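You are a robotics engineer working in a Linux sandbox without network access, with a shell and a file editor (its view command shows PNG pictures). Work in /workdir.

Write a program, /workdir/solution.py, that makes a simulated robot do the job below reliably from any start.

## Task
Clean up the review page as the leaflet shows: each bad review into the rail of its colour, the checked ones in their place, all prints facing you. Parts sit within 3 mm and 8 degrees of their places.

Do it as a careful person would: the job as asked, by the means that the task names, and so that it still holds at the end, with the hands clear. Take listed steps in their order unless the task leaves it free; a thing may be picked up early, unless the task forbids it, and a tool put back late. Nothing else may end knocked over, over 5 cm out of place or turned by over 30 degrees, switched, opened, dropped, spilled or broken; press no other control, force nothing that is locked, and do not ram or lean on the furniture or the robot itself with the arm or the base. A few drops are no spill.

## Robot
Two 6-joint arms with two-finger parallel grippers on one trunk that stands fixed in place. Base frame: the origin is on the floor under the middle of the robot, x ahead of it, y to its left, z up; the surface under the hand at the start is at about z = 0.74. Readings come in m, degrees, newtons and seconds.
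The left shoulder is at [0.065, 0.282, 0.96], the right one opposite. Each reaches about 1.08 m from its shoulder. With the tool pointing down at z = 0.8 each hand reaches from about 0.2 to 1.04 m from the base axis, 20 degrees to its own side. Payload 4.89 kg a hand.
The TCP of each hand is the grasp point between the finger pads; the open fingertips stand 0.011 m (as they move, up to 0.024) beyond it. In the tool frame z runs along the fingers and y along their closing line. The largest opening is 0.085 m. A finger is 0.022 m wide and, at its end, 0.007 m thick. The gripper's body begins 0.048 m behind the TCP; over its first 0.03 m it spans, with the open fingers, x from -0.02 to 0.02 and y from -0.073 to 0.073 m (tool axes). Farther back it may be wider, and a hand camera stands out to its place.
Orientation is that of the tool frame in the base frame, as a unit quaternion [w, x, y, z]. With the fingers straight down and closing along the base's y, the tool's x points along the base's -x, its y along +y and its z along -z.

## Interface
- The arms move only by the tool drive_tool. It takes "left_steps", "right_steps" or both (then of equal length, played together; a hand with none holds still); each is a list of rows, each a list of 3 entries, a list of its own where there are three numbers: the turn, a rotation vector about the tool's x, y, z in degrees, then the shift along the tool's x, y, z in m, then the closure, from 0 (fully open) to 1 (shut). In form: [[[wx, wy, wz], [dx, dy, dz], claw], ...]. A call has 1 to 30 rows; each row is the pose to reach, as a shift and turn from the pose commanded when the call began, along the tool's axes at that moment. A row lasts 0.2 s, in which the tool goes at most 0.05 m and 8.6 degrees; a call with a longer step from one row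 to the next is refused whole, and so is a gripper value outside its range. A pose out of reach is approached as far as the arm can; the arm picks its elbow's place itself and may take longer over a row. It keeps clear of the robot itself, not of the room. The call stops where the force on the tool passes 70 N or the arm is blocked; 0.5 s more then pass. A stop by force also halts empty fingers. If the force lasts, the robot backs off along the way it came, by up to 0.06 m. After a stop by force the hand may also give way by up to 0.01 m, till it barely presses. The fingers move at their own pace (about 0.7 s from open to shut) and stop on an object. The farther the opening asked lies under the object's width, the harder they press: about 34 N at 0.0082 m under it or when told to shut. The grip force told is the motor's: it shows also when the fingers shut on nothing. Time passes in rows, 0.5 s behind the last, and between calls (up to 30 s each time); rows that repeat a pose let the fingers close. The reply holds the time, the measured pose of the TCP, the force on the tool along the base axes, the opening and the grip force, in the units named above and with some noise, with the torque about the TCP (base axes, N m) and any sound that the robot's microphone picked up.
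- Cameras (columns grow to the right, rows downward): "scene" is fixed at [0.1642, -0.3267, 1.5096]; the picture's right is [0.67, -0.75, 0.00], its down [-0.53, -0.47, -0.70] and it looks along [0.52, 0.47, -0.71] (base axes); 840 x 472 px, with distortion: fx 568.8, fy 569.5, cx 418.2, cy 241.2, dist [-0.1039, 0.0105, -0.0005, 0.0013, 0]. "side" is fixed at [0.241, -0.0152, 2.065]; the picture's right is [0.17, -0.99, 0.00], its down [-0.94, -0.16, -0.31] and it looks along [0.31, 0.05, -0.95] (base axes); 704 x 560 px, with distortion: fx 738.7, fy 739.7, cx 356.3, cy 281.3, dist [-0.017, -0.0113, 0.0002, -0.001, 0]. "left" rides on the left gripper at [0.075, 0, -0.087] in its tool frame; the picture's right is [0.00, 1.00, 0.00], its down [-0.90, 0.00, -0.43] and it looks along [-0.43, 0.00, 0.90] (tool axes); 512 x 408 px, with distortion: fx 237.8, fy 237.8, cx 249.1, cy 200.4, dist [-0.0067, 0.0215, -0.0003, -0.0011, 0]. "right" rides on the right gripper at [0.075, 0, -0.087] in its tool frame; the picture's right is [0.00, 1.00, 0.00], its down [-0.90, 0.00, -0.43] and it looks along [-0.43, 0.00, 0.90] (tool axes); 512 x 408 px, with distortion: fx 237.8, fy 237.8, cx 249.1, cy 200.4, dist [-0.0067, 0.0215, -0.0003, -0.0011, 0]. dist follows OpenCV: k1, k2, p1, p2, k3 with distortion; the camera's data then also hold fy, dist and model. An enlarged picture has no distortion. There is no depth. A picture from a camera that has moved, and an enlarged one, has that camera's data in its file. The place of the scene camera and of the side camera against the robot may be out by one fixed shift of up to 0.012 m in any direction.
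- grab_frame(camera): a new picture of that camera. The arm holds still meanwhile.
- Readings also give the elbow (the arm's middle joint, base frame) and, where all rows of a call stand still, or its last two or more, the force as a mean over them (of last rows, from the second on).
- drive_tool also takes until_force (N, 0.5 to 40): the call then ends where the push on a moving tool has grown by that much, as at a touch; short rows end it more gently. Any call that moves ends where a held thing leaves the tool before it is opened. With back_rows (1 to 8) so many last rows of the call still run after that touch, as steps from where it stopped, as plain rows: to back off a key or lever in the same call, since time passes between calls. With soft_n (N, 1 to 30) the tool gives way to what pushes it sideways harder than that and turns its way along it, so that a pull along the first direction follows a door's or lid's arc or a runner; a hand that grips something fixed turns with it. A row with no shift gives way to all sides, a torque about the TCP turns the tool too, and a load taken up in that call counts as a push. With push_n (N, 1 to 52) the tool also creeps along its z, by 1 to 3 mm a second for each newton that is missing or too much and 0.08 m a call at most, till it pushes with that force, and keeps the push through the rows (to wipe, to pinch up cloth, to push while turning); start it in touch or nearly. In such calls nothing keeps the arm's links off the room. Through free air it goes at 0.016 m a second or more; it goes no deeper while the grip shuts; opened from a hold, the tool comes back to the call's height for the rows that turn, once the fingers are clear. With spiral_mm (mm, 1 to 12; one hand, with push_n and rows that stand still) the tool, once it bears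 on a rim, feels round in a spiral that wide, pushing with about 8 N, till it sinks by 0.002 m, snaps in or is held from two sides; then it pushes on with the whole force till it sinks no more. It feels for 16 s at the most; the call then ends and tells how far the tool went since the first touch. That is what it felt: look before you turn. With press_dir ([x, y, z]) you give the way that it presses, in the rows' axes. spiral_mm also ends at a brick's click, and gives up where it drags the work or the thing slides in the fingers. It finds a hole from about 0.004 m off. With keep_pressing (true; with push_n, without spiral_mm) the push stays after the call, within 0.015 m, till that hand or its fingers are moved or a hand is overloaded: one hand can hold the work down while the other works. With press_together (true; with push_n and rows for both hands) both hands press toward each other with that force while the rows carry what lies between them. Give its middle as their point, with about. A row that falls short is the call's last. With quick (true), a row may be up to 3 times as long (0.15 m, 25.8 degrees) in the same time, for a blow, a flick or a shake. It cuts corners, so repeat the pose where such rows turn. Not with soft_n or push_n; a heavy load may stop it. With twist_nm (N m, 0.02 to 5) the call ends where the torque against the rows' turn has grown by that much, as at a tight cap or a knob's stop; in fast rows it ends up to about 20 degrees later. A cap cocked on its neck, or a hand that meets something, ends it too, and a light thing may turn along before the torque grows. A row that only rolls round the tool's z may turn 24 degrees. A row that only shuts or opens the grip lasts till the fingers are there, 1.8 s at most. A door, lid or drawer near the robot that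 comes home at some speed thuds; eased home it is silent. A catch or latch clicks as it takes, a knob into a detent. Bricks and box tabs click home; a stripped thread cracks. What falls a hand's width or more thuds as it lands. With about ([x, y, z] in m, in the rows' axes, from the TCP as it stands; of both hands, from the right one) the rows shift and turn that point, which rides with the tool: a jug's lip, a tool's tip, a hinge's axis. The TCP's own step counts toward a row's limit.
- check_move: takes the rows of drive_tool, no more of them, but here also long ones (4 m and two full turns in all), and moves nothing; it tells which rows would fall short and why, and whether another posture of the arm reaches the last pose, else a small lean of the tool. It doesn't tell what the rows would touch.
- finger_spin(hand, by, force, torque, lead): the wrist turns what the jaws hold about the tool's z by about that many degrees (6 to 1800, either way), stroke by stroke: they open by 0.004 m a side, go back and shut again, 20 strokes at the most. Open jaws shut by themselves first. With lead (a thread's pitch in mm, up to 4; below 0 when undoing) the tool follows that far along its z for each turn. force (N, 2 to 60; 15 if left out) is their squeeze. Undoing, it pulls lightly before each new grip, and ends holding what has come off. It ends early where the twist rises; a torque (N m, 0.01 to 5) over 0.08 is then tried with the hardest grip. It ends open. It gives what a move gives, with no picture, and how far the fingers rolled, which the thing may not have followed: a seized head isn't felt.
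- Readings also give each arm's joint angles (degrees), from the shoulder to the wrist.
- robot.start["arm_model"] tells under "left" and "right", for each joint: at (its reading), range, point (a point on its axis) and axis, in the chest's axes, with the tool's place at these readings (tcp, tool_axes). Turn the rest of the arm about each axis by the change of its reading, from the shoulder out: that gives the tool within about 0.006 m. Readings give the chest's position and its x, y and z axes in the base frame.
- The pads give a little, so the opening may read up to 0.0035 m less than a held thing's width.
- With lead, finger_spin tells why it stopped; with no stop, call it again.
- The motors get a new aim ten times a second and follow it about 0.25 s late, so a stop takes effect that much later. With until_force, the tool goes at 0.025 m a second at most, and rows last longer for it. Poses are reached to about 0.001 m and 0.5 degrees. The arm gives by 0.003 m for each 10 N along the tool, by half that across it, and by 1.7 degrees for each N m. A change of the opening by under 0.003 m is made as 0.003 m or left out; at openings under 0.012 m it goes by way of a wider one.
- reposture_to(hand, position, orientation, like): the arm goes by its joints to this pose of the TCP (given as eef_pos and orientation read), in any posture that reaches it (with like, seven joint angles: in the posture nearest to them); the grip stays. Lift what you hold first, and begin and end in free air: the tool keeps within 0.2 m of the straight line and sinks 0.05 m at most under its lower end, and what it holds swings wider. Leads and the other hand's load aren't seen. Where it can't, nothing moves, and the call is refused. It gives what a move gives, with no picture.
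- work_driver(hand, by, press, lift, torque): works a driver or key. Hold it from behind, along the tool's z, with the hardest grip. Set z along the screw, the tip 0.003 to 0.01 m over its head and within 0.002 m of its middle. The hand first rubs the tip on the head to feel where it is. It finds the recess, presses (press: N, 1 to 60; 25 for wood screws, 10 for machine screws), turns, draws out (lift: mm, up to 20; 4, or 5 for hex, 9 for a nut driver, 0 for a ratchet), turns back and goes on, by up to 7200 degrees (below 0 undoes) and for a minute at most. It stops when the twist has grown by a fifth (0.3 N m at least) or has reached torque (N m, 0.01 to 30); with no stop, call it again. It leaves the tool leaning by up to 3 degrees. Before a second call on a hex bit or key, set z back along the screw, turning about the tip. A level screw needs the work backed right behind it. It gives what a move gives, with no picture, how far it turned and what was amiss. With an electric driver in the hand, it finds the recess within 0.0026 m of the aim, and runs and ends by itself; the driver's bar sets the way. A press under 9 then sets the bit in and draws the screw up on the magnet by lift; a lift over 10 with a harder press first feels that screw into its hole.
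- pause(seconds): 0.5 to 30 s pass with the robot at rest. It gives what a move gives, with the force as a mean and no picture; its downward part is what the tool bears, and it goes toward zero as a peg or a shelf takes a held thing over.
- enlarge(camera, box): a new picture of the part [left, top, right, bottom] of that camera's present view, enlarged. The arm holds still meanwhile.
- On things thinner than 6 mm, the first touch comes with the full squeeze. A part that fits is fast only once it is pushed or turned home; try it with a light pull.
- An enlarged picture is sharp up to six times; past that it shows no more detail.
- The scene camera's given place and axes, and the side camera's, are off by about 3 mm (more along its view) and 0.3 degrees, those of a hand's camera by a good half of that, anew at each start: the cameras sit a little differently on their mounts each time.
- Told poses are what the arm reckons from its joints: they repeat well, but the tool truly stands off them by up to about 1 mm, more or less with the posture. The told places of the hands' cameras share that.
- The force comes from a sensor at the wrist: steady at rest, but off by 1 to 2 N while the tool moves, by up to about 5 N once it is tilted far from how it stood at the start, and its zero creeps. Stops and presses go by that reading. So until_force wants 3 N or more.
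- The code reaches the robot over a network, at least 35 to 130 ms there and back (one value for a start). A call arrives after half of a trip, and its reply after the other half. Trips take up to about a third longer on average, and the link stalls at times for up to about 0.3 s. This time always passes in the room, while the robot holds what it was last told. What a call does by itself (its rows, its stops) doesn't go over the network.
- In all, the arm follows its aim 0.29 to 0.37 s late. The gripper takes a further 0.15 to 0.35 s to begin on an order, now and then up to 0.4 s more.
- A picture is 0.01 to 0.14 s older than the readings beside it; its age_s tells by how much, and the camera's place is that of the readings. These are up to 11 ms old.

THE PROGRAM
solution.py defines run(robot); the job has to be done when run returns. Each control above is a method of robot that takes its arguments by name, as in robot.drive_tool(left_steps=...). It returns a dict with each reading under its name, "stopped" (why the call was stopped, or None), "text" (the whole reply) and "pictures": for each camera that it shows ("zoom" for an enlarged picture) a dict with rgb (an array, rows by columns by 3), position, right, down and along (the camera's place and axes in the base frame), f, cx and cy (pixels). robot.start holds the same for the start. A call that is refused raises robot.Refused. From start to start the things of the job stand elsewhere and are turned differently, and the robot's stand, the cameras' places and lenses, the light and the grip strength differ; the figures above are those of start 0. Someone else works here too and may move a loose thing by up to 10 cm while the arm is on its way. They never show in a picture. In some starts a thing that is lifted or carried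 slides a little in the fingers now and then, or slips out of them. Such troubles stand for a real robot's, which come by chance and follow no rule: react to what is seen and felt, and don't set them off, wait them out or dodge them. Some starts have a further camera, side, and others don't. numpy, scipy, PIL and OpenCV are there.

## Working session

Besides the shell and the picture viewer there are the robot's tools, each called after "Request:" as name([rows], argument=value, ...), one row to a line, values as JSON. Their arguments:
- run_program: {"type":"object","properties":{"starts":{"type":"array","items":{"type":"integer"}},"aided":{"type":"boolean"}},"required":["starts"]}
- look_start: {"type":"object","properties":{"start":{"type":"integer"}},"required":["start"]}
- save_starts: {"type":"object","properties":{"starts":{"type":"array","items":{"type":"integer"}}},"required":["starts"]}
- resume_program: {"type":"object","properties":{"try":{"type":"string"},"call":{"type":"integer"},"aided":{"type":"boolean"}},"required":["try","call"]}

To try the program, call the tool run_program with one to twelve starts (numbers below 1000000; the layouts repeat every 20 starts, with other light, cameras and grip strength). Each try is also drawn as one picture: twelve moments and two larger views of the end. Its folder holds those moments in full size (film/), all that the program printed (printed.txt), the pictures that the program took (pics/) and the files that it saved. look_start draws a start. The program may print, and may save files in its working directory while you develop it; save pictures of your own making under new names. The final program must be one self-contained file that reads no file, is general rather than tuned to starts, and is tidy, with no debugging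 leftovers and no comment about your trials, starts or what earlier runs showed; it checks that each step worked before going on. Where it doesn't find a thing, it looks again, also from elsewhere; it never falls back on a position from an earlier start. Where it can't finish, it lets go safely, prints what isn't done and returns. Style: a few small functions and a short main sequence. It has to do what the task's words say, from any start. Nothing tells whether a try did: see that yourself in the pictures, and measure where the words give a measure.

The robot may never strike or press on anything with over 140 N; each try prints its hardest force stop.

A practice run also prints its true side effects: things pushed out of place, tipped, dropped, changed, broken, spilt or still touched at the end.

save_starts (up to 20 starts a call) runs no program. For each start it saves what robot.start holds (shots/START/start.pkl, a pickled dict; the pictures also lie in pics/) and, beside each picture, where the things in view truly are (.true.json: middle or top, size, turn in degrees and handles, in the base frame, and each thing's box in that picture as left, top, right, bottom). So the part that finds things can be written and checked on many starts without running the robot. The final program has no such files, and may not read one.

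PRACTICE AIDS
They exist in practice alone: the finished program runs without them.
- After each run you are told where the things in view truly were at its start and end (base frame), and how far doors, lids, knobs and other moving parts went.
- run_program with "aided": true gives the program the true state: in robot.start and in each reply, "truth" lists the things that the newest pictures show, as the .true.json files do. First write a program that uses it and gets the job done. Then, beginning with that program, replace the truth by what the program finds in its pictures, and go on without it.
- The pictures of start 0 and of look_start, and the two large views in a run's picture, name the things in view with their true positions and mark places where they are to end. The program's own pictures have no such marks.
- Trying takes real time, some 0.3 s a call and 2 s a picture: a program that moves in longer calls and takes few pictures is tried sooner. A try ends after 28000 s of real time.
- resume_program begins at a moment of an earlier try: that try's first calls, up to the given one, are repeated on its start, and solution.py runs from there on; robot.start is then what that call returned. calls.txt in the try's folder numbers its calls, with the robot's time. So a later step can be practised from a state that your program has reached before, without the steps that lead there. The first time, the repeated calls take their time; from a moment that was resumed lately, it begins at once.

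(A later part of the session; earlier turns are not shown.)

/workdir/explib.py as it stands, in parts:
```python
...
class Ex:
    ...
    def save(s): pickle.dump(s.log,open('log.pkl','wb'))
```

Request:
run_program(starts=[210,211,212,213,214,215,216,217,218,219,7320,48161])

```text
start 210: the program ran to its end; ended at 839 s after 543 calls; force stops 0; side effects: none; picture: runs/028_start210/film.png
truly, at the start (base frame, m): fake review tile middle [0.675, 0.171, 0.789], turned -90.0 degrees; spam tile middle [0.675, 0.109, 0.789], turned -90.0 degrees; complaint tile middle [0.675, 0.047, 0.789], turned -90.0 degrees; spam tile middle [0.75, 0.202, 0.811], turned -90.0 degrees; complaint tile middle [0.75, 0.14, 0.811], turned -90.0 degrees; fake review tile middle [0.75, 0.078, 0.811], turned -90.0 degrees; spam tile middle [0.75, 0.016, 0.811], turned -90.0 degrees; five-star tile middle [0.642, -0.125, 0.781], turned -92.0 degrees; four-star tile middle [0.64, -0.187, 0.781], turned -92.0 degrees; four-star tile middle [0.71, -0.128, 0.781], turned 88.0 degrees; five-star tile middle [0.708, -0.19, 0.781], turned -92.0 degrees; five-star tile middle [0.779, -0.099, 0.781], turned -92.0 degrees; four-star tile middle [0.777, -0.161, 0.781], turned -92.0 degrees; five-star tile middle [0.774, -0.223, 0.781], turned 88.0 degrees; tile holder middle [0.709, -0.159, 0.754], turned -92.0 degrees; dusting brush middle [0.805, 0.605, 0.797], turned -90.0 degrees
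truly, at the end (base frame, m): fake review tile middle [0.705, 0.317, 0.799], turned -90.0 degrees; spam tile middle [0.773, 0.286, 0.815], turned -90.0 degrees; complaint tile middle [0.637, 0.317, 0.783], turned -90.0 degrees; spam tile middle [0.773, 0.41, 0.815], turned -90.0 degrees; complaint tile middle [0.637, 0.379, 0.783], turned -90.0 degrees; fake review tile middle [0.705, 0.379, 0.799], turned -90.0 degrees; spam tile middle [0.773, 0.348, 0.815], turned -90.0 degrees; five-star tile middle [0.75, 0.202, 0.811], turned -90.0 degrees; four-star tile middle [0.675, 0.171, 0.789], turned -90.0 degrees; four-star tile middle [0.675, 0.109, 0.789], turned -90.0 degrees; five-star tile middle [0.75, 0.14, 0.811], turned -90.0 degrees; five-star tile middle [0.75, 0.078, 0.811], turned -90.0 degrees; four-star tile middle [0.675, 0.047, 0.789], turned -90.0 degrees; five-star tile middle [0.75, 0.016, 0.811], turned -90.0 degrees; face plate middle [0.663, -0.585, 0.764], turned -90.0 degrees; caddy middle [0.62, 0.67, 0.757], turned -90.0 degrees
Trouble: the left arm's move ended early: stopped in row 2 (left hand): the held thing left the tool; the commanded pose is now the measured one
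Done: all tiles sit in their places.

start 211: the program ran to its end; ended at 858 s after 575 calls; force stops 0; side effects: none; picture: runs/028_start211/film.png
truly, at the start (base frame, m): fake review tile middle [0.625, 0.121, 0.789], turned -90.0 degrees; spam tile middle [0.625, 0.059, 0.789], turned -90.0 degrees; complaint tile middle [0.625, -0.003, 0.789], turned -90.0 degrees; spam tile middle [0.7, 0.152, 0.811], turned -90.0 degrees; complaint tile middle [0.7, 0.09, 0.811], turned -90.0 degrees; fake review tile middle [0.7, 0.028, 0.811], turned -90.0 degrees; spam tile middle [0.7, -0.034, 0.811], turned -90.0 degrees; five-star tile middle [0.519, -0.171, 0.781], turned -94.0 degrees; four-star tile middle [0.515, -0.232, 0.781], turned -94.0 degrees; four-star tile middle [0.587, -0.175, 0.781], turned 86.0 degrees; five-star tile middle [0.583, -0.237, 0.781], turned -94.0 degrees; five-star tile middle [0.657, -0.149, 0.781], turned -94.0 degrees; four-star tile middle [0.653, -0.211, 0.781], turned -94.0 degrees; five-star tile middle [0.648, -0.272, 0.781], turned 86.0 degrees; tile holder middle [0.585, -0.206, 0.754], turned -94.0 degrees
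truly, at the end (base frame, m): fake review tile middle [0.655, 0.267, 0.799], turned -90.0 degrees; spam tile middle [0.723, 0.236, 0.815], turned -91.0 degrees; complaint tile middle [0.587, 0.268, 0.783], turned -90.0 degrees; spam tile middle [0.723, 0.36, 0.815], turned -90.0 degrees; complaint tile middle [0.587, 0.329, 0.783], turned -91.0 degrees; fake review tile middle [0.655, 0.33, 0.799], turned -91.0 degrees; spam tile middle [0.723, 0.298, 0.815], turned -90.0 degrees; five-star tile middle [0.7, 0.152, 0.811], turned -90.0 degrees; four-star tile middle [0.625, 0.121, 0.789], turned -91.0 degrees; four-star tile middle [0.625, 0.06, 0.789], turned -90.0 degrees; five-star tile middle [0.7, 0.09, 0.811], turned -90.0 degrees; five-star tile middle [0.7, 0.028, 0.811], turned -91.0 degrees; four-star tile middle [0.625, -0.003, 0.789], turned -90.0 degrees; five-star tile middle [0.7, -0.034, 0.811], turned -90.0 degrees; caddy middle [0.57, 0.62, 0.757], turned -90.0 degrees; face plate middle [0.613, -0.635, 0.764], turned -90.0 degrees
Trouble: the tile couldn't be turned round: stopped in row 9 (right hand): the held thing left the tool; the commanded pose is now the measured one
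Trouble: the right arm's move ended early: stopped in row 19 (right hand): the held thing left the tool; the commanded pose is now the measured one
Done: all tiles sit in their places.

start 212: the program ran to its end; ended at 609 s after 422 calls; force stops 0; side effects: none; picture: runs/028_start212/film.png
truly, at the start (base frame, m): fake review tile middle [0.575, 0.171, 0.789], turned -90.0 degrees; spam tile middle [0.575, 0.109, 0.789], turned -90.0 degrees; complaint tile middle [0.575, 0.047, 0.789], turned -90.0 degrees; spam tile middle [0.65, 0.202, 0.811], turned -90.0 degrees; complaint tile middle [0.65, 0.14, 0.811], turned -90.0 degrees; fake review tile middle [0.65, 0.078, 0.811], turned -90.0 degrees; spam tile middle [0.65, 0.016, 0.811], turned -90.0 degrees; five-star tile middle [0.511, -0.122, 0.781], turned -92.0 degrees; four-star tile middle [0.509, -0.184, 0.781], turned -92.0 degrees; four-star tile middle [0.579, -0.125, 0.781], turned 88.0 degrees; five-star tile middle [0.577, -0.187, 0.781], turned -92.0 degrees; five-star tile middle [0.649, -0.096, 0.781], turned -92.0 degrees; four-star tile middle [0.646, -0.158, 0.781], turned -92.0 degrees; five-star tile middle [0.643, -0.22, 0.781], turned 88.0 degrees; tile holder middle [0.578, -0.156, 0.754], turned -92.0 degrees; leaflet middle [0.849, 0.223, 0.873], turned -84.0 degrees
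truly, at the end (base frame, m): fake review tile middle [0.605, 0.317, 0.799], turned -91.0 degrees; spam tile middle [0.673, 0.286, 0.815], turned -90.0 degrees; complaint tile middle [0.537, 0.317, 0.783], turned -90.0 degrees; spam tile middle [0.673, 0.41, 0.815], turned -90.0 degrees; complaint tile middle [0.537, 0.379, 0.783], turned -91.0 degrees; fake review tile middle [0.605, 0.379, 0.799], turned -90.0 degrees; spam tile middle [0.673, 0.348, 0.815], turned -90.0 degrees; five-star tile middle [0.65, 0.202, 0.811], turned -90.0 degrees; four-star tile middle [0.575, 0.171, 0.789], turned -90.0 degrees; four-star tile middle [0.575, 0.109, 0.789], turned -90.0 degrees; five-star tile middle [0.65, 0.14, 0.811], turned -90.0 degrees; five-star tile middle [0.65, 0.078, 0.811], turned -90.0 degrees; four-star tile middle [0.575, 0.047, 0.789], turned -90.0 degrees; five-star tile middle [0.65, 0.016, 0.811], turned -90.0 degrees; face plate middle [0.563, -0.585, 0.764], turned -90.0 degrees; caddy middle [0.52, 0.67, 0.757], turned -90.0 degrees
Done: all tiles sit in their places.

start 213: the program ran to its end; ended at 610 s after 432 calls; force stops 0; side effects: none; picture: runs/028_start213/film.png
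truly, at the start (base frame, m): fake review tile middle [0.525, 0.121, 0.789], turned -90.0 degrees; spam tile middle [0.525, 0.059, 0.789], turned -90.0 degrees; complaint tile middle [0.525, -0.003, 0.789], turned -90.0 degrees; spam tile middle [0.6, 0.152, 0.811], turned -90.0 degrees; complaint tile middle [0.6, 0.09, 0.811], turned -90.0 degrees; fake review tile middle [0.6, 0.028, 0.811], turned -90.0 degrees; spam tile middle [0.6, -0.034, 0.811], turned -90.0 degrees; five-star tile middle [0.515, -0.175, 0.781], turned -90.0 degrees; four-star tile middle [0.515, -0.237, 0.781], turned -90.0 degrees; four-star tile middle [0.583, -0.175, 0.781], turned 90.0 degrees; five-star tile middle [0.583, -0.237, 0.781], turned -90.0 degrees; five-star tile middle [0.651, -0.145, 0.781], turned -90.0 degrees; four-star tile middle [0.651, -0.207, 0.781], turned -90.0 degrees; five-star tile middle [0.651, -0.269, 0.781], turned 90.0 degrees; dusting brush middle [0.655, 0.555, 0.797], turned -90.0 degrees; tile holder middle [0.583, -0.206, 0.754], turned -90.0 degrees
truly, at the end (base frame, m): fake review tile middle [0.555, 0.267, 0.799], turned -90.0 degrees; spam tile middle [0.623, 0.236, 0.815], turned -90.0 degrees; complaint tile middle [0.487, 0.267, 0.783], turned -90.0 degrees; spam tile middle [0.623, 0.36, 0.815], turned -90.0 degrees; complaint tile middle [0.487, 0.329, 0.783], turned -90.0 degrees; fake review tile middle [0.555, 0.329, 0.799], turned -90.0 degrees; spam tile middle [0.623, 0.298, 0.815], turned -90.0 degrees; five-star tile middle [0.6, 0.152, 0.811], turned -90.0 degrees; four-star tile middle [0.525, 0.121, 0.789], turned -90.0 degrees; four-star tile middle [0.525, 0.059, 0.789], turned -90.0 degrees; five-star tile middle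 [0.6, 0.09, 0.811], turned -90.0 degrees; five-star tile middle [0.6, 0.028, 0.811], turned -90.0 degrees; four-star tile middle [0.525, -0.003, 0.789], turned -90.0 degrees; five-star tile middle [0.6, -0.034, 0.811], turned -90.0 degrees; dusting brush middle [0.655, 0.555, 0.797], turned -90.0 degrees; face plate middle [0.513, -0.635, 0.764], turned -90.0 degrees
Done: all tiles sit in their places.

start 214: the program ran to its end; ended at 643 s after 424 calls; force stops 0; side effects: none; picture: runs/028_start214/film.png
truly, at the start (base frame, m): fake review tile middle [0.525, 0.071, 0.789], turned -90.0 degrees; spam tile middle [0.525, 0.009, 0.789], turned -90.0 degrees; complaint tile middle [0.525, -0.053, 0.789], turned -90.0 degrees; spam tile middle [0.6, 0.102, 0.811], turned -90.0 degrees; complaint tile middle [0.6, 0.04, 0.811], turned -90.0 degrees; fake review tile middle [0.6, -0.022, 0.811], turned -90.0 degrees; spam tile middle [0.6, -0.084, 0.811], turned -90.0 degrees; five-star tile middle [0.528, -0.213, 0.781], turned -92.0 degrees; four-star tile middle [0.525, -0.275, 0.781], turned -92.0 degrees; four-star tile middle [0.596, -0.216, 0.781], turned 88.0 degrees; five-star tile middle [0.593, -0.278, 0.781], turned -92.0 degrees; five-star tile middle [0.665, -0.188, 0.781], turned -92.0 degrees; four-star tile middle [0.662, -0.25, 0.781], turned -92.0 degrees; five-star tile middle [0.66, -0.311, 0.781], turned 88.0 degrees; tile holder middle [0.594, -0.247, 0.754], turned -92.0 degrees; leaflet middle [0.811, 0.002, 0.873], turned -92.0 degrees
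truly, at the end (base frame, m): fake review tile middle [0.554, 0.218, 0.799], turned -90.0 degrees; spam tile middle [0.623, 0.187, 0.815], turned -90.0 degrees; complaint tile middle [0.487, 0.217, 0.783], turned -90.0 degrees; spam tile middle [0.623, 0.31, 0.815], turned -90.0 degrees; complaint tile middle [0.487, 0.279, 0.783], turned -90.0 degrees; fake review tile middle [0.555, 0.279, 0.799], turned -90.0 degrees; spam tile middle [0.622, 0.248, 0.815], turned -90.0 degrees; five-star tile middle [0.6, 0.102, 0.811], turned -90.0 degrees; four-star tile middle [0.525, 0.071, 0.789], turned -90.0 degrees; four-star tile middle [0.525, 0.009, 0.789], turned -90.0 degrees; five-star tile middle [0.6, 0.04, 0.811], turned -90.0 degrees; five-star tile middle [0.6, -0.022, 0.811], turned -90.0 degrees; four-star tile middle [0.525, -0.053, 0.789], turned -90.0 degrees; five-star tile middle [0.6, -0.083, 0.811], turned -90.0 degrees; caddy middle [0.47, 0.57, 0.757], turned -90.0 degrees; dusting brush middle [0.655, 0.505, 0.797], turned -90.0 degrees
Done: all tiles sit in their places.

start 215: the program ran to its end; ended at 630 s after 433 calls; force stops 0; side effects: none; picture: runs/028_start215/film.png
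truly, at the start (base frame, m): fake review tile middle [0.625, 0.121, 0.789], turned -90.0 degrees; spam tile middle [0.625, 0.059, 0.789], turned -90.0 degrees; complaint tile middle [0.625, -0.003, 0.789], turned -90.0 degrees; spam tile middle [0.7, 0.152, 0.811], turned -90.0 degrees; complaint tile middle [0.7, 0.09, 0.811], turned -90.0 degrees; fake review tile middle [0.7, 0.028, 0.811], turned -90.0 degrees; spam tile middle [0.7, -0.034, 0.811], turned -90.0 degrees; five-star tile middle [0.544, -0.183, 0.781], turned -88.0 degrees; four-star tile middle [0.547, -0.245, 0.781], turned -88.0 degrees; four-star tile middle [0.612, -0.18, 0.781], turned 92.0 degrees; five-star tile middle [0.615, -0.242, 0.781], turned -88.0 degrees; five-star tile middle [0.679, -0.146, 0.781], turned -88.0 degrees; four-star tile middle [0.681, -0.208, 0.781], turned -88.0 degrees; five-star tile middle [0.684, -0.27, 0.781], turned 92.0 degrees; tile holder middle [0.613, -0.211, 0.754], turned -88.0 degrees; face plate middle [0.613, -0.635, 0.764], turned -90.0 degrees
truly, at the end (base frame, m): fake review tile middle [0.655, 0.267, 0.799], turned -90.0 degrees; spam tile middle [0.723, 0.236, 0.815], turned -91.0 degrees; complaint tile middle [0.587, 0.268, 0.783], turned -90.0 degrees; spam tile middle [0.723, 0.361, 0.815], turned -91.0 degrees; complaint tile middle [0.587, 0.329, 0.783], turned -90.0 degrees; fake review tile middle [0.655, 0.329, 0.799], turned -90.0 degrees; spam tile middle [0.723, 0.298, 0.815], turned -91.0 degrees; five-star tile middle [0.7, 0.152, 0.811], turned -90.0 degrees; four-star tile middle [0.625, 0.121, 0.789], turned -90.0 degrees; four-star tile middle [0.625, 0.059, 0.789], turned -90.0 degrees; five-star tile middle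 [0.7, 0.09, 0.811], turned -90.0 degrees; five-star tile middle [0.7, 0.028, 0.811], turned -90.0 degrees; four-star tile middle [0.625, -0.002, 0.789], turned -90.0 degrees; five-star tile middle [0.7, -0.034, 0.811], turned -90.0 degrees; caddy middle [0.57, 0.62, 0.757], turned -90.0 degrees; face plate middle [0.613, -0.635, 0.764], turned -90.0 degrees
Done: all tiles sit in their places.

start 216: the program ran to its end; ended at 618 s after 432 calls; force stops 0; side effects: none; picture: runs/028_start216/film.png
truly, at the start (base frame, m): fake review tile middle [0.525, 0.121, 0.789], turned -90.0 degrees; spam tile middle [0.525, 0.059, 0.789], turned -90.0 degrees; complaint tile middle [0.525, -0.003, 0.789], turned -90.0 degrees; spam tile middle [0.6, 0.152, 0.811], turned -90.0 degrees; complaint tile middle [0.6, 0.09, 0.811], turned -90.0 degrees; fake review tile middle [0.6, 0.028, 0.811], turned -90.0 degrees; spam tile middle [0.6, -0.034, 0.811], turned -90.0 degrees; five-star tile middle [0.51, -0.165, 0.781], turned -96.0 degrees; four-star tile middle [0.503, -0.226, 0.781], turned -96.0 degrees; four-star tile middle [0.578, -0.172, 0.781], turned 84.0 degrees; five-star tile middle [0.571, -0.234, 0.781], turned -96.0 degrees; five-star tile middle [0.649, -0.149, 0.781], turned -96.0 degrees; four-star tile middle [0.642, -0.211, 0.781], turned -96.0 degrees; five-star tile middle [0.635, -0.272, 0.781], turned 84.0 degrees; tile holder middle [0.574, -0.203, 0.754], turned -96.0 degrees; dusting brush middle [0.655, 0.555, 0.797], turned -90.0 degrees
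truly, at the end (base frame, m): fake review tile middle [0.555, 0.267, 0.799], turned -90.0 degrees; spam tile middle [0.623, 0.236, 0.815], turned -90.0 degrees; complaint tile middle [0.487, 0.267, 0.783], turned -90.0 degrees; spam tile middle [0.623, 0.36, 0.815], turned -90.0 degrees; complaint tile middle [0.487, 0.329, 0.783], turned -90.0 degrees; fake review tile middle [0.555, 0.329, 0.799], turned -90.0 degrees; spam tile middle [0.623, 0.298, 0.815], turned -90.0 degrees; five-star tile middle [0.6, 0.152, 0.811], turned -90.0 degrees; four-star tile middle [0.525, 0.121, 0.789], turned -90.0 degrees; four-star tile middle [0.525, 0.059, 0.789], turned -90.0 degrees; five-star tile middle [0.6, 0.09, 0.811], turned -90.0 degrees; five-star tile middle [0.6, 0.028, 0.811], turned -89.0 degrees; four-star tile middle [0.525, -0.003, 0.789], turned -90.0 degrees; five-star tile middle [0.6, -0.034, 0.811], turned -90.0 degrees; dusting brush middle [0.655, 0.555, 0.797], turned -90.0 degrees; face plate middle [0.513, -0.635, 0.764], turned -90.0 degrees
Done: all tiles sit in their places.

start 217: the program ran to its end; ended at 633 s after 422 calls; force stops 0; side effects: none; picture: runs/028_start217/film.png
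truly, at the start (base frame, m): fake review tile middle [0.525, 0.221, 0.789], turned -90.0 degrees; spam tile middle [0.525, 0.159, 0.789], turned -90.0 degrees; complaint tile middle [0.525, 0.097, 0.789], turned -90.0 degrees; spam tile middle [0.6, 0.252, 0.811], turned -90.0 degrees; complaint tile middle [0.6, 0.19, 0.811], turned -90.0 degrees; fake review tile middle [0.6, 0.128, 0.811], turned -90.0 degrees; spam tile middle [0.6, 0.066, 0.811], turned -90.0 degrees; five-star tile middle [0.517, -0.064, 0.781], turned -91.0 degrees; four-star tile middle [0.517, -0.126, 0.781], turned -91.0 degrees; four-star tile middle [0.585, -0.065, 0.781], turned 89.0 degrees; five-star tile middle [0.585, -0.127, 0.781], turned -91.0 degrees; five-star tile middle [0.654, -0.035, 0.781], turned -91.0 degrees; four-star tile middle [0.653, -0.097, 0.781], turned -91.0 degrees; five-star tile middle [0.652, -0.159, 0.781], turned 89.0 degrees; leaflet middle [0.824, 0.224, 0.873], turned -88.0 degrees; tile holder middle [0.585, -0.096, 0.754], turned -91.0 degrees
truly, at the end (base frame, m): fake review tile middle [0.555, 0.367, 0.799], turned -90.0 degrees; spam tile middle [0.623, 0.336, 0.815], turned -90.0 degrees; complaint tile middle [0.487, 0.367, 0.783], turned -90.0 degrees; spam tile middle [0.623, 0.46, 0.815], turned -90.0 degrees; complaint tile middle [0.487, 0.429, 0.783], turned -90.0 degrees; fake review tile middle [0.555, 0.429, 0.799], turned -90.0 degrees; spam tile middle [0.623, 0.398, 0.815], turned -89.0 degrees; five-star tile middle [0.599, 0.252, 0.811], turned -90.0 degrees; four-star tile middle [0.525, 0.221, 0.789], turned -90.0 degrees; four-star tile middle [0.525, 0.16, 0.789], turned -90.0 degrees; five-star tile middle [0.6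, 0.19, 0.811], turned -90.0 degrees; five-star tile middle [0.6, 0.129, 0.811], turned -90.0 degrees; four-star tile middle [0.525, 0.098, 0.789], turned -90.0 degrees; five-star tile middle [0.6, 0.067, 0.811], turned -90.0 degrees; face plate middle [0.513, -0.535, 0.764], turned -90.0 degrees; plate rest middle [0.555, -0.535, 0.747], turned -90.0 degrees
Done: all tiles sit in their places.

start 218: the program ran to its end; ended at 606 s after 419 calls; force stops 0; side effects: none; picture: runs/028_start218/film.png
truly, at the start (base frame, m): fake review tile middle [0.625, 0.171, 0.789], turned -90.0 degrees; spam tile middle [0.625, 0.109, 0.789], turned -90.0 degrees; complaint tile middle [0.625, 0.047, 0.789], turned -90.0 degrees; spam tile middle [0.7, 0.202, 0.811], turned -90.0 degrees; complaint tile middle [0.7, 0.14, 0.811], turned -90.0 degrees; fake review tile middle [0.7, 0.078, 0.811], turned -90.0 degrees; spam tile middle [0.7, 0.016, 0.811], turned -90.0 degrees; five-star tile middle [0.628, -0.128, 0.781], turned -86.0 degrees; four-star tile middle [0.632, -0.19, 0.781], turned -86.0 degrees; four-star tile middle [0.696, -0.123, 0.781], turned 94.0 degrees; five-star tile middle [0.7, -0.185, 0.781], turned -86.0 degrees; five-star tile middle [0.762, -0.088, 0.781], turned -86.0 degrees; four-star tile middle [0.766, -0.15, 0.781], turned -86.0 degrees; five-star tile middle [0.77, -0.212, 0.781], turned 94.0 degrees; tile holder middle [0.698, -0.154, 0.754], turned -86.0 degrees; dusting brush middle [0.755, 0.605, 0.797], turned -90.0 degrees
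truly, at the end (base frame, m): fake review tile middle [0.655, 0.317, 0.799], turned -90.0 degrees; spam tile middle [0.723, 0.286, 0.815], turned -90.0 degrees; complaint tile middle [0.586, 0.318, 0.783], turned -90.0 degrees; spam tile middle [0.723, 0.41, 0.815], turned -90.0 degrees; complaint tile middle [0.587, 0.379, 0.783], turned -90.0 degrees; fake review tile middle [0.655, 0.379, 0.799], turned -90.0 degrees; spam tile middle [0.722, 0.348, 0.815], turned -90.0 degrees; five-star tile middle [0.699, 0.202, 0.811], turned -90.0 degrees; four-star tile middle [0.625, 0.172, 0.789], turned -90.0 degrees; four-star tile middle [0.625, 0.109, 0.789], turned -90.0 degrees; five-star tile middle [0.7, 0.14, 0.811], turned -90.0 degrees; five-star tile middle [0.7, 0.078, 0.811], turned -90.0 degrees; four-star tile middle [0.625, 0.048, 0.789], turned -90.0 degrees; five-star tile middle [0.7, 0.016, 0.811], turned -90.0 degrees; face plate middle [0.613, -0.585, 0.764], turned -90.0 degrees; caddy middle [0.57, 0.67, 0.757], turned -90.0 degrees
Done: all tiles sit in their places.

start 219: the program ran to its end; ended at 775 s after 509 calls; force stops 0; side effects: none; picture: runs/028_start219/film.png
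truly, at the start (base frame, m): fake review tile middle [0.575, 0.121, 0.789], turned -90.0 degrees; spam tile middle [0.575, 0.059, 0.789], turned -90.0 degrees; complaint tile middle [0.575, -0.003, 0.789], turned -90.0 degrees; spam tile middle [0.65, 0.152, 0.811], turned -90.0 degrees; complaint tile middle [0.65, 0.09, 0.811], turned -90.0 degrees; fake review tile middle [0.65, 0.028, 0.811], turned -90.0 degrees; spam tile middle [0.65, -0.034, 0.811], turned -90.0 degrees; five-star tile middle [0.527, -0.164, 0.781], turned -95.0 degrees; four-star tile middle [0.522, -0.226, 0.781], turned -95.0 degrees; four-star tile middle [0.595, -0.17, 0.781], turned 85.0 degrees; five-star tile middle [0.589, -0.231, 0.781], turned -95.0 degrees; five-star tile middle [0.665, -0.145, 0.781], turned -95.0 degrees; four-star tile middle [0.66, -0.206, 0.781], turned -95.0 degrees; five-star tile middle [0.654, -0.268, 0.781], turned 85.0 degrees; tile holder middle [0.592, -0.201, 0.754], turned -95.0 degrees; leaflet middle [0.883, 0.027, 0.873], turned -96.0 degrees
truly, at the end (base frame, m): fake review tile middle [0.605, 0.267, 0.799], turned -90.0 degrees; spam tile middle [0.673, 0.236, 0.815], turned -90.0 degrees; complaint tile middle [0.537, 0.267, 0.783], turned -90.0 degrees; spam tile middle [0.673, 0.36, 0.815], turned -90.0 degrees; complaint tile middle [0.537, 0.329, 0.783], turned -91.0 degrees; fake review tile middle [0.605, 0.329, 0.799], turned -90.0 degrees; spam tile middle [0.673, 0.298, 0.815], turned -90.0 degrees; five-star tile middle [0.65, 0.152, 0.811], turned -90.0 degrees; four-star tile middle [0.575, 0.121, 0.789], turned -90.0 degrees; four-star tile middle [0.575, 0.059, 0.789], turned -90.0 degrees; five-star tile middle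 [0.65, 0.09, 0.811], turned -90.0 degrees; five-star tile middle [0.65, 0.028, 0.811], turned -89.0 degrees; four-star tile middle [0.575, -0.003, 0.789], turned -90.0 degrees; five-star tile middle [0.65, -0.034, 0.811], turned -90.0 degrees; face plate middle [0.563, -0.635, 0.764], turned -90.0 degrees; caddy middle [0.52, 0.62, 0.757], turned -90.0 degrees
Trouble: the left arm's move ended early: stopped in row 14 (left hand): the held thing left the tool; the commanded pose is now the measured one
Done: all tiles sit in their places.

start 7320: the program ran to its end; ended at 631 s after 419 calls; force stops 0; side effects: none; picture: runs/028_start7320/film.png
truly, at the start (base frame, m): fake review tile middle [0.625, 0.171, 0.789], turned -90.0 degrees; spam tile middle [0.625, 0.109, 0.789], turned -90.0 degrees; complaint tile middle [0.625, 0.047, 0.789], turned -90.0 degrees; spam tile middle [0.7, 0.202, 0.811], turned -90.0 degrees; complaint tile middle [0.7, 0.14, 0.811], turned -90.0 degrees; fake review tile middle [0.7, 0.078, 0.811], turned -90.0 degrees; spam tile middle [0.7, 0.016, 0.811], turned -90.0 degrees; five-star tile middle [0.563, -0.126, 0.781], turned -93.0 degrees; four-star tile middle [0.56, -0.188, 0.781], turned -93.0 degrees; four-star tile middle [0.631, -0.129, 0.781], turned 87.0 degrees; five-star tile middle [0.628, -0.191, 0.781], turned -93.0 degrees; five-star tile middle [0.7, -0.101, 0.781], turned -93.0 degrees; four-star tile middle [0.698, -0.163, 0.781], turned -93.0 degrees; five-star tile middle [0.695, -0.225, 0.781], turned 87.0 degrees; tile holder middle [0.63, -0.16, 0.754], turned -93.0 degrees; leaflet middle [0.904, 0.139, 0.873], turned -96.0 degrees
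truly, at the end (base frame, m): fake review tile middle [0.655, 0.317, 0.799], turned -90.0 degrees; spam tile middle [0.723, 0.286, 0.815], turned -90.0 degrees; complaint tile middle [0.587, 0.317, 0.783], turned -90.0 degrees; spam tile middle [0.723, 0.41, 0.815], turned -90.0 degrees; complaint tile middle [0.587, 0.379, 0.783], turned -90.0 degrees; fake review tile middle [0.655, 0.379, 0.799], turned -90.0 degrees; spam tile middle [0.723, 0.348, 0.815], turned -90.0 degrees; five-star tile middle [0.7, 0.202, 0.811], turned -91.0 degrees; four-star tile middle [0.625, 0.171, 0.789], turned -90.0 degrees; four-star tile middle [0.625, 0.109, 0.789], turned -90.0 degrees; five-star tile middle [0.7, 0.14, 0.811], turned -90.0 degrees; five-star tile middle [0.7, 0.078, 0.811], turned -90.0 degrees; four-star tile middle [0.625, 0.047, 0.789], turned -90.0 degrees; five-star tile middle [0.7, 0.016, 0.811], turned -90.0 degrees; face plate middle [0.613, -0.585, 0.764], turned -90.0 degrees; caddy middle [0.57, 0.67, 0.757], turned -90.0 degrees
Done: all tiles sit in their places.

start 48161: the program ran to its end; ended at 618 s after 430 calls; force stops 0; side effects: none; picture: runs/028_start48161/film.png
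truly, at the start (base frame, m): fake review tile middle [0.575, 0.171, 0.789], turned -90.0 degrees; spam tile middle [0.575, 0.109, 0.789], turned -90.0 degrees; complaint tile middle [0.575, 0.047, 0.789], turned -90.0 degrees; spam tile middle [0.65, 0.202, 0.811], turned -90.0 degrees; complaint tile middle [0.65, 0.14, 0.811], turned -90.0 degrees; fake review tile middle [0.65, 0.078, 0.811], turned -90.0 degrees; spam tile middle [0.65, 0.016, 0.811], turned -90.0 degrees; five-star tile middle [0.524, -0.115, 0.781], turned -92.0 degrees; four-star tile middle [0.522, -0.177, 0.781], turned -92.0 degrees; four-star tile middle [0.592, -0.117, 0.781], turned 88.0 degrees; five-star tile middle [0.59, -0.179, 0.781], turned -92.0 degrees; five-star tile middle [0.661, -0.088, 0.781], turned -92.0 degrees; four-star tile middle [0.659, -0.15, 0.781], turned -92.0 degrees; five-star tile middle [0.657, -0.212, 0.781], turned 88.0 degrees; tile holder middle [0.591, -0.148, 0.754], turned -92.0 degrees
truly, at the end (base frame, m): fake review tile middle [0.605, 0.317, 0.799], turned -90.0 degrees; spam tile middle [0.673, 0.286, 0.815], turned -90.0 degrees; complaint tile middle [0.537, 0.317, 0.783], turned -90.0 degrees; spam tile middle [0.673, 0.41, 0.815], turned -90.0 degrees; complaint tile middle [0.537, 0.379, 0.783], turned -90.0 degrees; fake review tile middle [0.605, 0.379, 0.799], turned -90.0 degrees; spam tile middle [0.673, 0.348, 0.815], turned -90.0 degrees; five-star tile middle [0.65, 0.202, 0.811], turned -90.0 degrees; four-star tile middle [0.575, 0.171, 0.789], turned -90.0 degrees; four-star tile middle [0.575, 0.109, 0.789], turned -90.0 degrees; five-star tile middle [0.65, 0.14, 0.811], turned -90.0 degrees; five-star tile middle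 [0.65, 0.078, 0.811], turned -90.0 degrees; four-star tile middle [0.575, 0.047, 0.789], turned -90.0 degrees; five-star tile middle [0.65, 0.016, 0.811], turned -90.0 degrees; face plate middle [0.563, -0.585, 0.764], turned -90.0 degrees; caddy middle [0.52, 0.67, 0.757], turned -90.0 degrees
Done: all tiles sit in their places.
```

```bash
cd /workdir && md5sum solution.py && wc -l solution.py && ls -d runs/028_* && ls runs/028_start211 && for d in runs/028_*; do echo "== $d"; tail -n 6 $d/printed.txt; done
```

```text
9fd4933fc360b93d25e6cfb0a5e399f4  solution.py
1119 solution.py
runs/028_start210
runs/028_start211
runs/028_start212
runs/028_start213
runs/028_start214
runs/028_start215
runs/028_start216
runs/028_start217
runs/028_start218
runs/028_start219
runs/028_start48161
runs/028_start7320
calls.txt
film
film.png
pics
printed.txt
solution.py
== runs/028_start210
Trouble: the left arm's move ended early: stopped in row 2 (left hand): the held thing left the tool; the commanded pose is now the measured one
Done: all tiles sit in their places.
== runs/028_start211
Trouble: the tile couldn't be turned round: stopped in row 9 (right hand): the held thing left the tool; the commanded pose is now the measured one
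Trouble: the right arm's move ended early: stopped in row 19 (right hand): the held thing left the tool; the commanded pose is now the measured one
Done: all tiles sit in their places.
== runs/028_start212
Done: all tiles sit in their places.
== runs/028_start213
Done: all tiles sit in their places.
== runs/028_start214
Done: all tiles sit in their places.
== runs/028_start215
Done: all tiles sit in their places.
== runs/028_start216
Done: all tiles sit in their places.
== runs/028_start217
Done: all tiles sit in their places.
== runs/028_start218
Done: all tiles sit in their places.
== runs/028_start219
Trouble: the left arm's move ended early: stopped in row 14 (left hand): the held thing left the tool; the commanded pose is now the measured one
Done: all tiles sit in their places.
== runs/028_start48161
Done: all tiles sit in their places.
== runs/028_start7320
Done: all tiles sit in their places.
```

View /workdir/runs/028_start211/film.png

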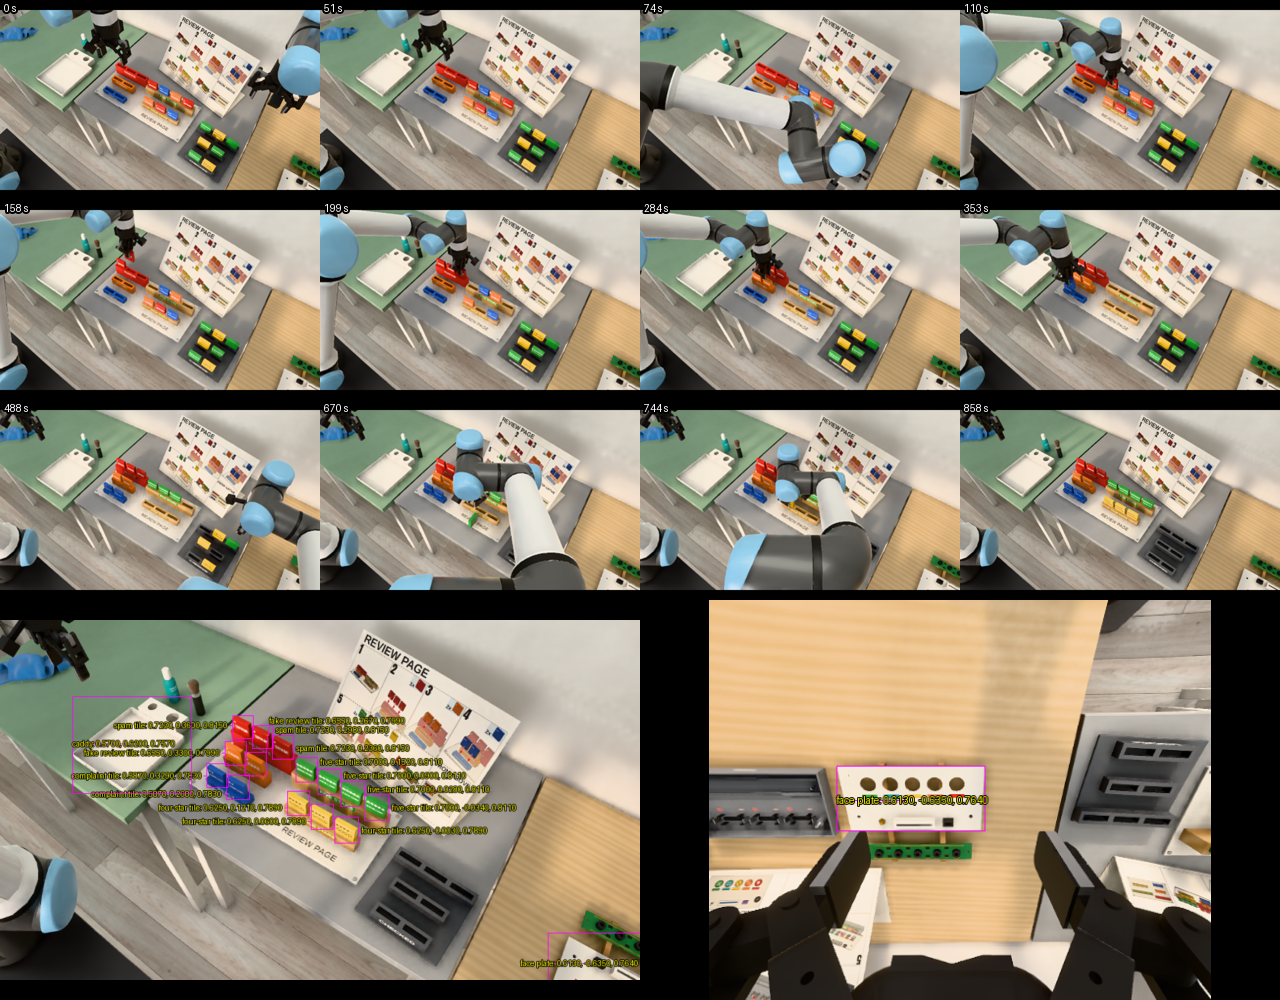

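View /workdir/runs/028_start210/film.png

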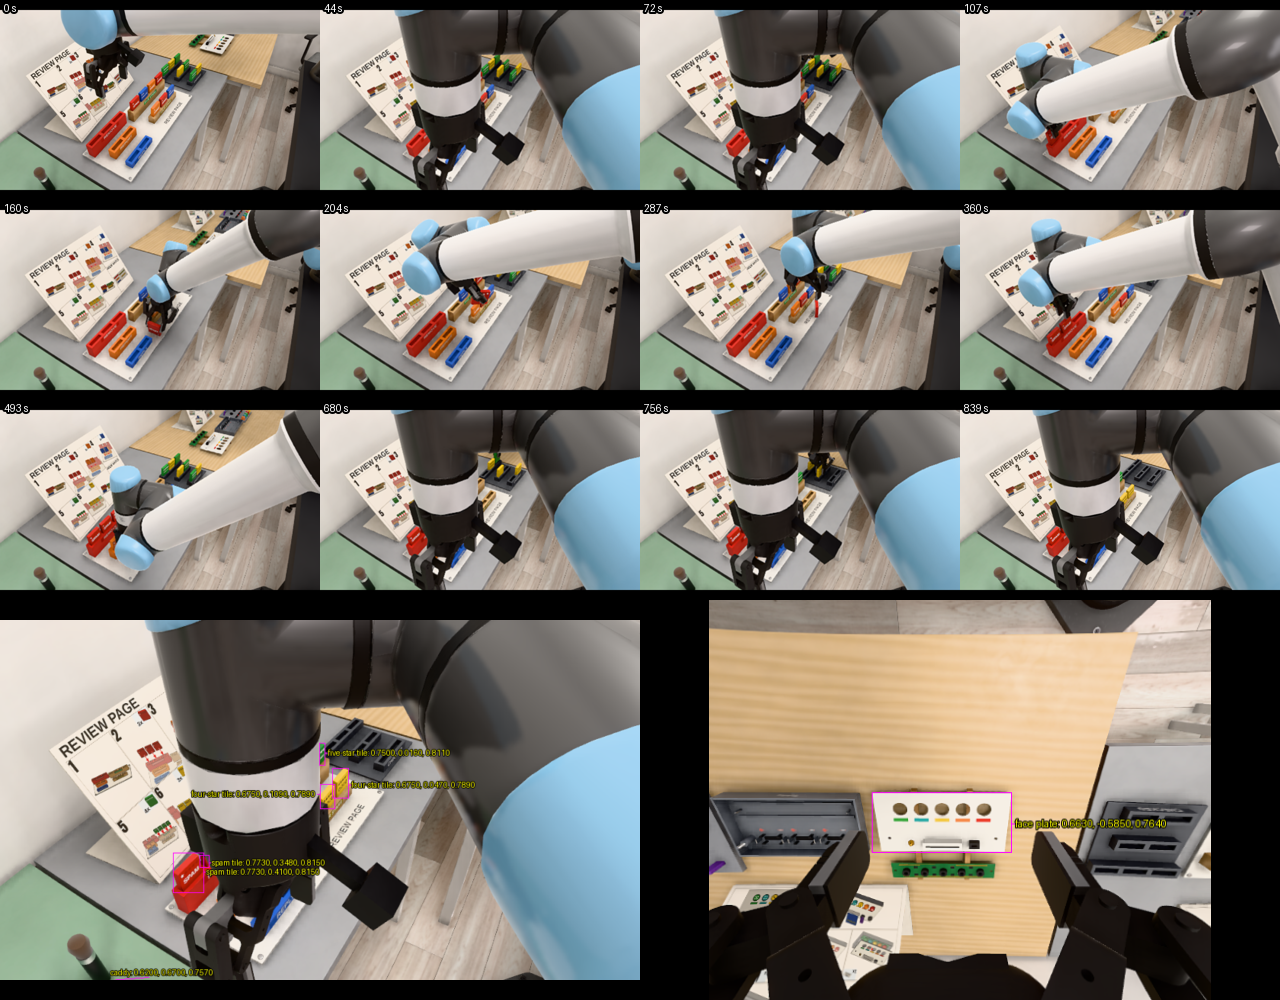

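View /workdir/runs/028_start219/film.png

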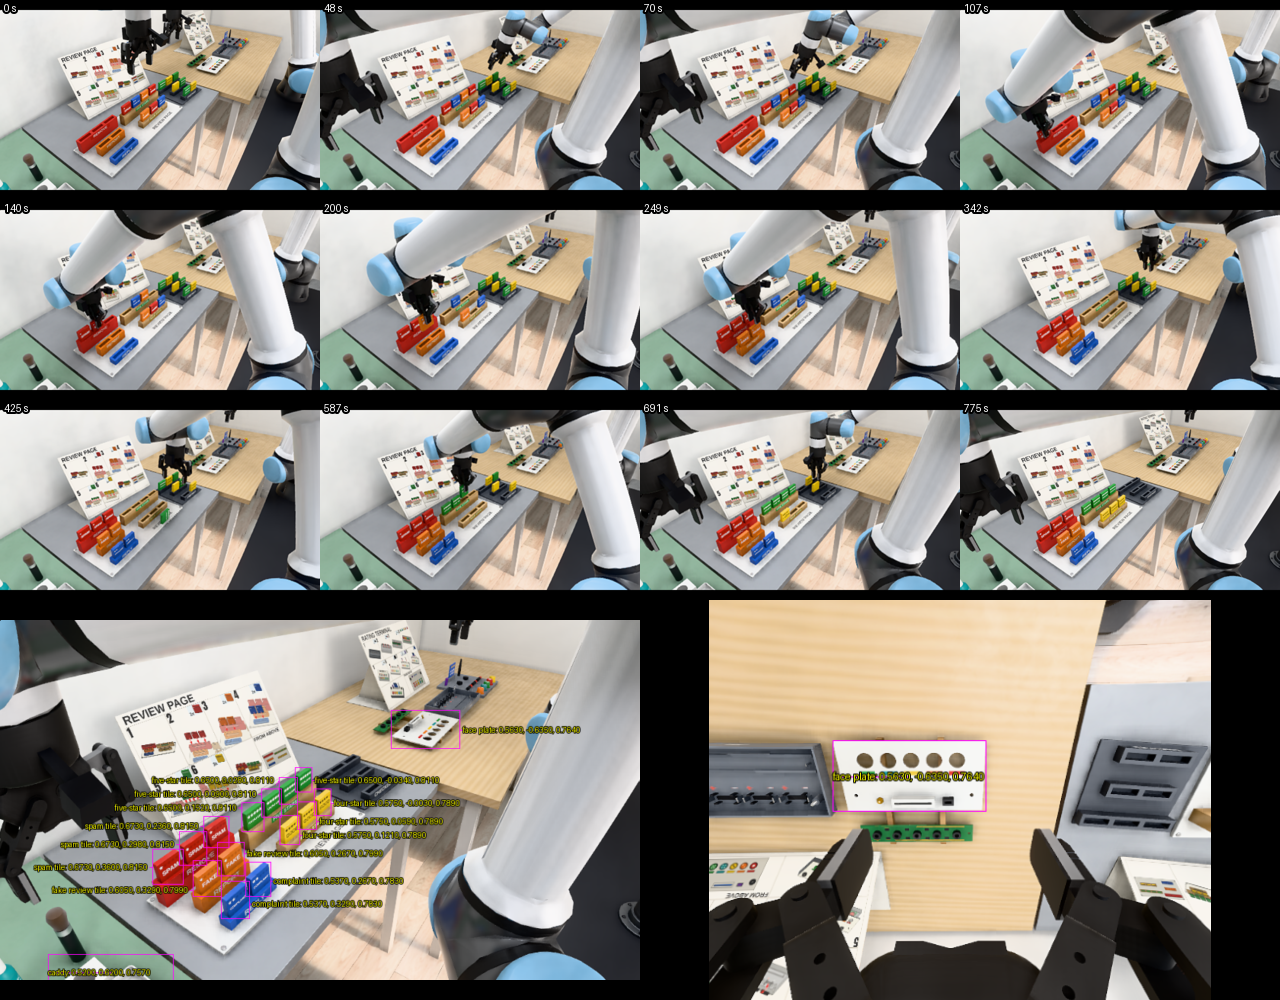

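```bash
cd /workdir && for d in runs/028_*; do md5sum $d/solution.py; done | awk '{print $1}' | sort | uniq -c; ls runs/028_start211/film; ls runs/028_start211/pics | tail -n 8; grep -n -i -E "open\(|imread|pickle|truth|DEV|imwrite|\.save" solution.py
```

```text
     12 9fd4933fc360b93d25e6cfb0a5e399f4
00_0s.png
01_51s.png
02_74s.png
03_110s.png
04_158s.png
05_199s.png
06_284s.png
07_353s.png
08_488s.png
09_670s.png
10_744s.png
11_858s.png
617_right.json
617_right.png
618_zoom.json
618_zoom.png
621_right.json
621_right.png
626_left.json
626_left.png
```

```bash
cd /workdir && python3 - <<'E'
import glob
from PIL import Image, ImageDraw
for s in (210,211,219):
    z=sorted(glob.glob(f'runs/028_start{s}/pics/*_zoom.png'), key=lambda p:int(p.split('/')[-1].split('_')[0]))
    print(s,len(z),[p.split('/')[-1] for p in z])
    z=z[-8:]
    W,H=480,360
    sheet=Image.new('RGB',(W*4,H*2))
    for i,p in enumerate(z):
        im=Image.open(p).convert('RGB'); im.thumbnail((W,H))
        ImageDraw.Draw(im).text((4,4),p.split('/')[-1],fill=(255,0,255))
        sheet.paste(im,((i%4)*W,(i//4)*H))
    sheet.save(f'/tmp/lastzooms_{s}.png')
E
```

```text
210 63 ['009_zoom.png', '012_zoom.png', '016_zoom.png', '022_zoom.png', '025_zoom.png', '029_zoom.png', '037_zoom.png', '042_zoom.png', '046_zoom.png', '050_zoom.png', '055_zoom.png', '059_zoom.png', '063_zoom.png', '068_zoom.png', '072_zoom.png', '076_zoom.png', '081_zoom.png', '085_zoom.png', '089_zoom.png', '094_zoom.png', '110_zoom.png', '120_zoom.png', '131_zoom.png', '136_zoom.png', '140_zoom.png', '163_zoom.png', '167_zoom.png', '171_zoom.png', '194_zoom.png', '199_zoom.png', '203_zoom.png', '226_zoom.png', '230_zoom.png', '235_zoom.png', '245_zoom.png', '257_zoom.png', '269_zoom.png', '281_zoom.png', '294_zoom.png', '306_zoom.png',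 '317_zoom.png', '329_zoom.png', '342_zoom.png', '354_zoom.png', '365_zoom.png', '377_zoom.png', '390_zoom.png', '398_zoom.png', '410_zoom.png', '422_zoom.png', '434_zoom.png', '446_zoom.png', '458_zoom.png', '470_zoom.png', '482_zoom.png', '499_zoom.png', '510_zoom.png', '523_zoom.png', '534_zoom.png', '549_zoom.png', '560_zoom.png', '573_zoom.png', '584_zoom.png']
211 65 ['008_zoom.png', '011_zoom.png', '015_zoom.png', '020_zoom.png', '023_zoom.png', '027_zoom.png', '045_zoom.png', '050_zoom.png', '054_zoom.png', '059_zoom.png', '063_zoom.png', '067_zoom.png', '072_zoom.png', '077_zoom.png', '081_zoom.png', '085_zoom.png', '090_zoom.png', '094_zoom.png', '098_zoom.png', '103_zoom.png', '122_zoom.png', '135_zoom.png', '148_zoom.png', '157_zoom.png', '170_zoom.png', '184_zoom.png', '193_zoom.png', '205_zoom.png', '217_zoom.png', '230_zoom.png', '243_zoom.png', '255_zoom.png', '267_zoom.png', '276_zoom.png', '288_zoom.png', '301_zoom.png', '313_zoom.png', '325_zoom.png', '337_zoom.png', '350_zoom.png', '362_zoom.png', '374_zoom.png', '386_zoom.png', '408_zoom.png', '413_zoom.png', '417_zoom.png', '442_zoom.png', '446_zoom.png', '450_zoom.png', '469_zoom.png', '473_zoom.png', '478_zoom.png', '499_zoom.png', '503_zoom.png', '507_zoom.png', '516_zoom.png', '527_zoom.png', '540_zoom.png', '548_zoom.png', '560_zoom.png', '574_zoom.png', '586_zoom.png', '598_zoom.png', '607_zoom.png', '618_zoom.png']
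219 58 ['008_zoom.png', '011_zoom.png', '015_zoom.png', '020_zoom.png', '023_zoom.png', '027_zoom.png', '035_zoom.png', '040_zoom.png', '044_zoom.png', '048_zoom.png', '053_zoom.png', '057_zoom.png', '062_zoom.png', '066_zoom.png', '071_zoom.png', '075_zoom.png', '080_zoom.png', '084_zoom.png', '088_zoom.png', '093_zoom.png', '109_zoom.png', '123_zoom.png', '136_zoom.png', '149_zoom.png', '163_zoom.png', '175_zoom.png', '188_zoom.png', '200_zoom.png', '214_zoom.png', '226_zoom.png', '238_zoom.png', '247_zoom.png', '259_zoom.png', '272_zoom.png', '284_zoom.png', '311_zoom.png', '315_zoom.png', '320_zoom.png', '341_zoom.png', '345_zoom.png', '349_zoom.png', '370_zoom.png', '374_zoom.png', '378_zoom.png', '388_zoom.png', '400_zoom.png', '412_zoom.png', '424_zoom.png', '436_zoom.png', '448_zoom.png', '465_zoom.png', '476_zoom.png', '489_zoom.png', '500_zoom.png', '515_zoom.png', '526_zoom.png', '539_zoom.png', '550_zoom.png']
```

```bash
cd /workdir && python3 - <<'E'
import glob
from PIL import Image, ImageDraw
for s in (210,211,219):
    z=sorted(glob.glob(f'runs/028_start{s}/pics/*_zoom.png'), key=lambda p:int(p.split('/')[-1].split('_')[0]))
    z=z[-35:]
    W,H=270,220
    sheet=Image.new('RGB',(W*7,H*5))
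    for i,p in enumerate(z):
        im=Image.open(p).convert('RGB'); im.thumbnail((W,H))
        ImageDraw.Draw(im).text((4,4),p.split('/')[-1],fill=(255,0,255))
        sheet.paste(im,((i%7)*W,(i//7)*H))
    sheet.save(f'/tmp/lastzooms_{s}.png')
E
```

```text
(no output)
```

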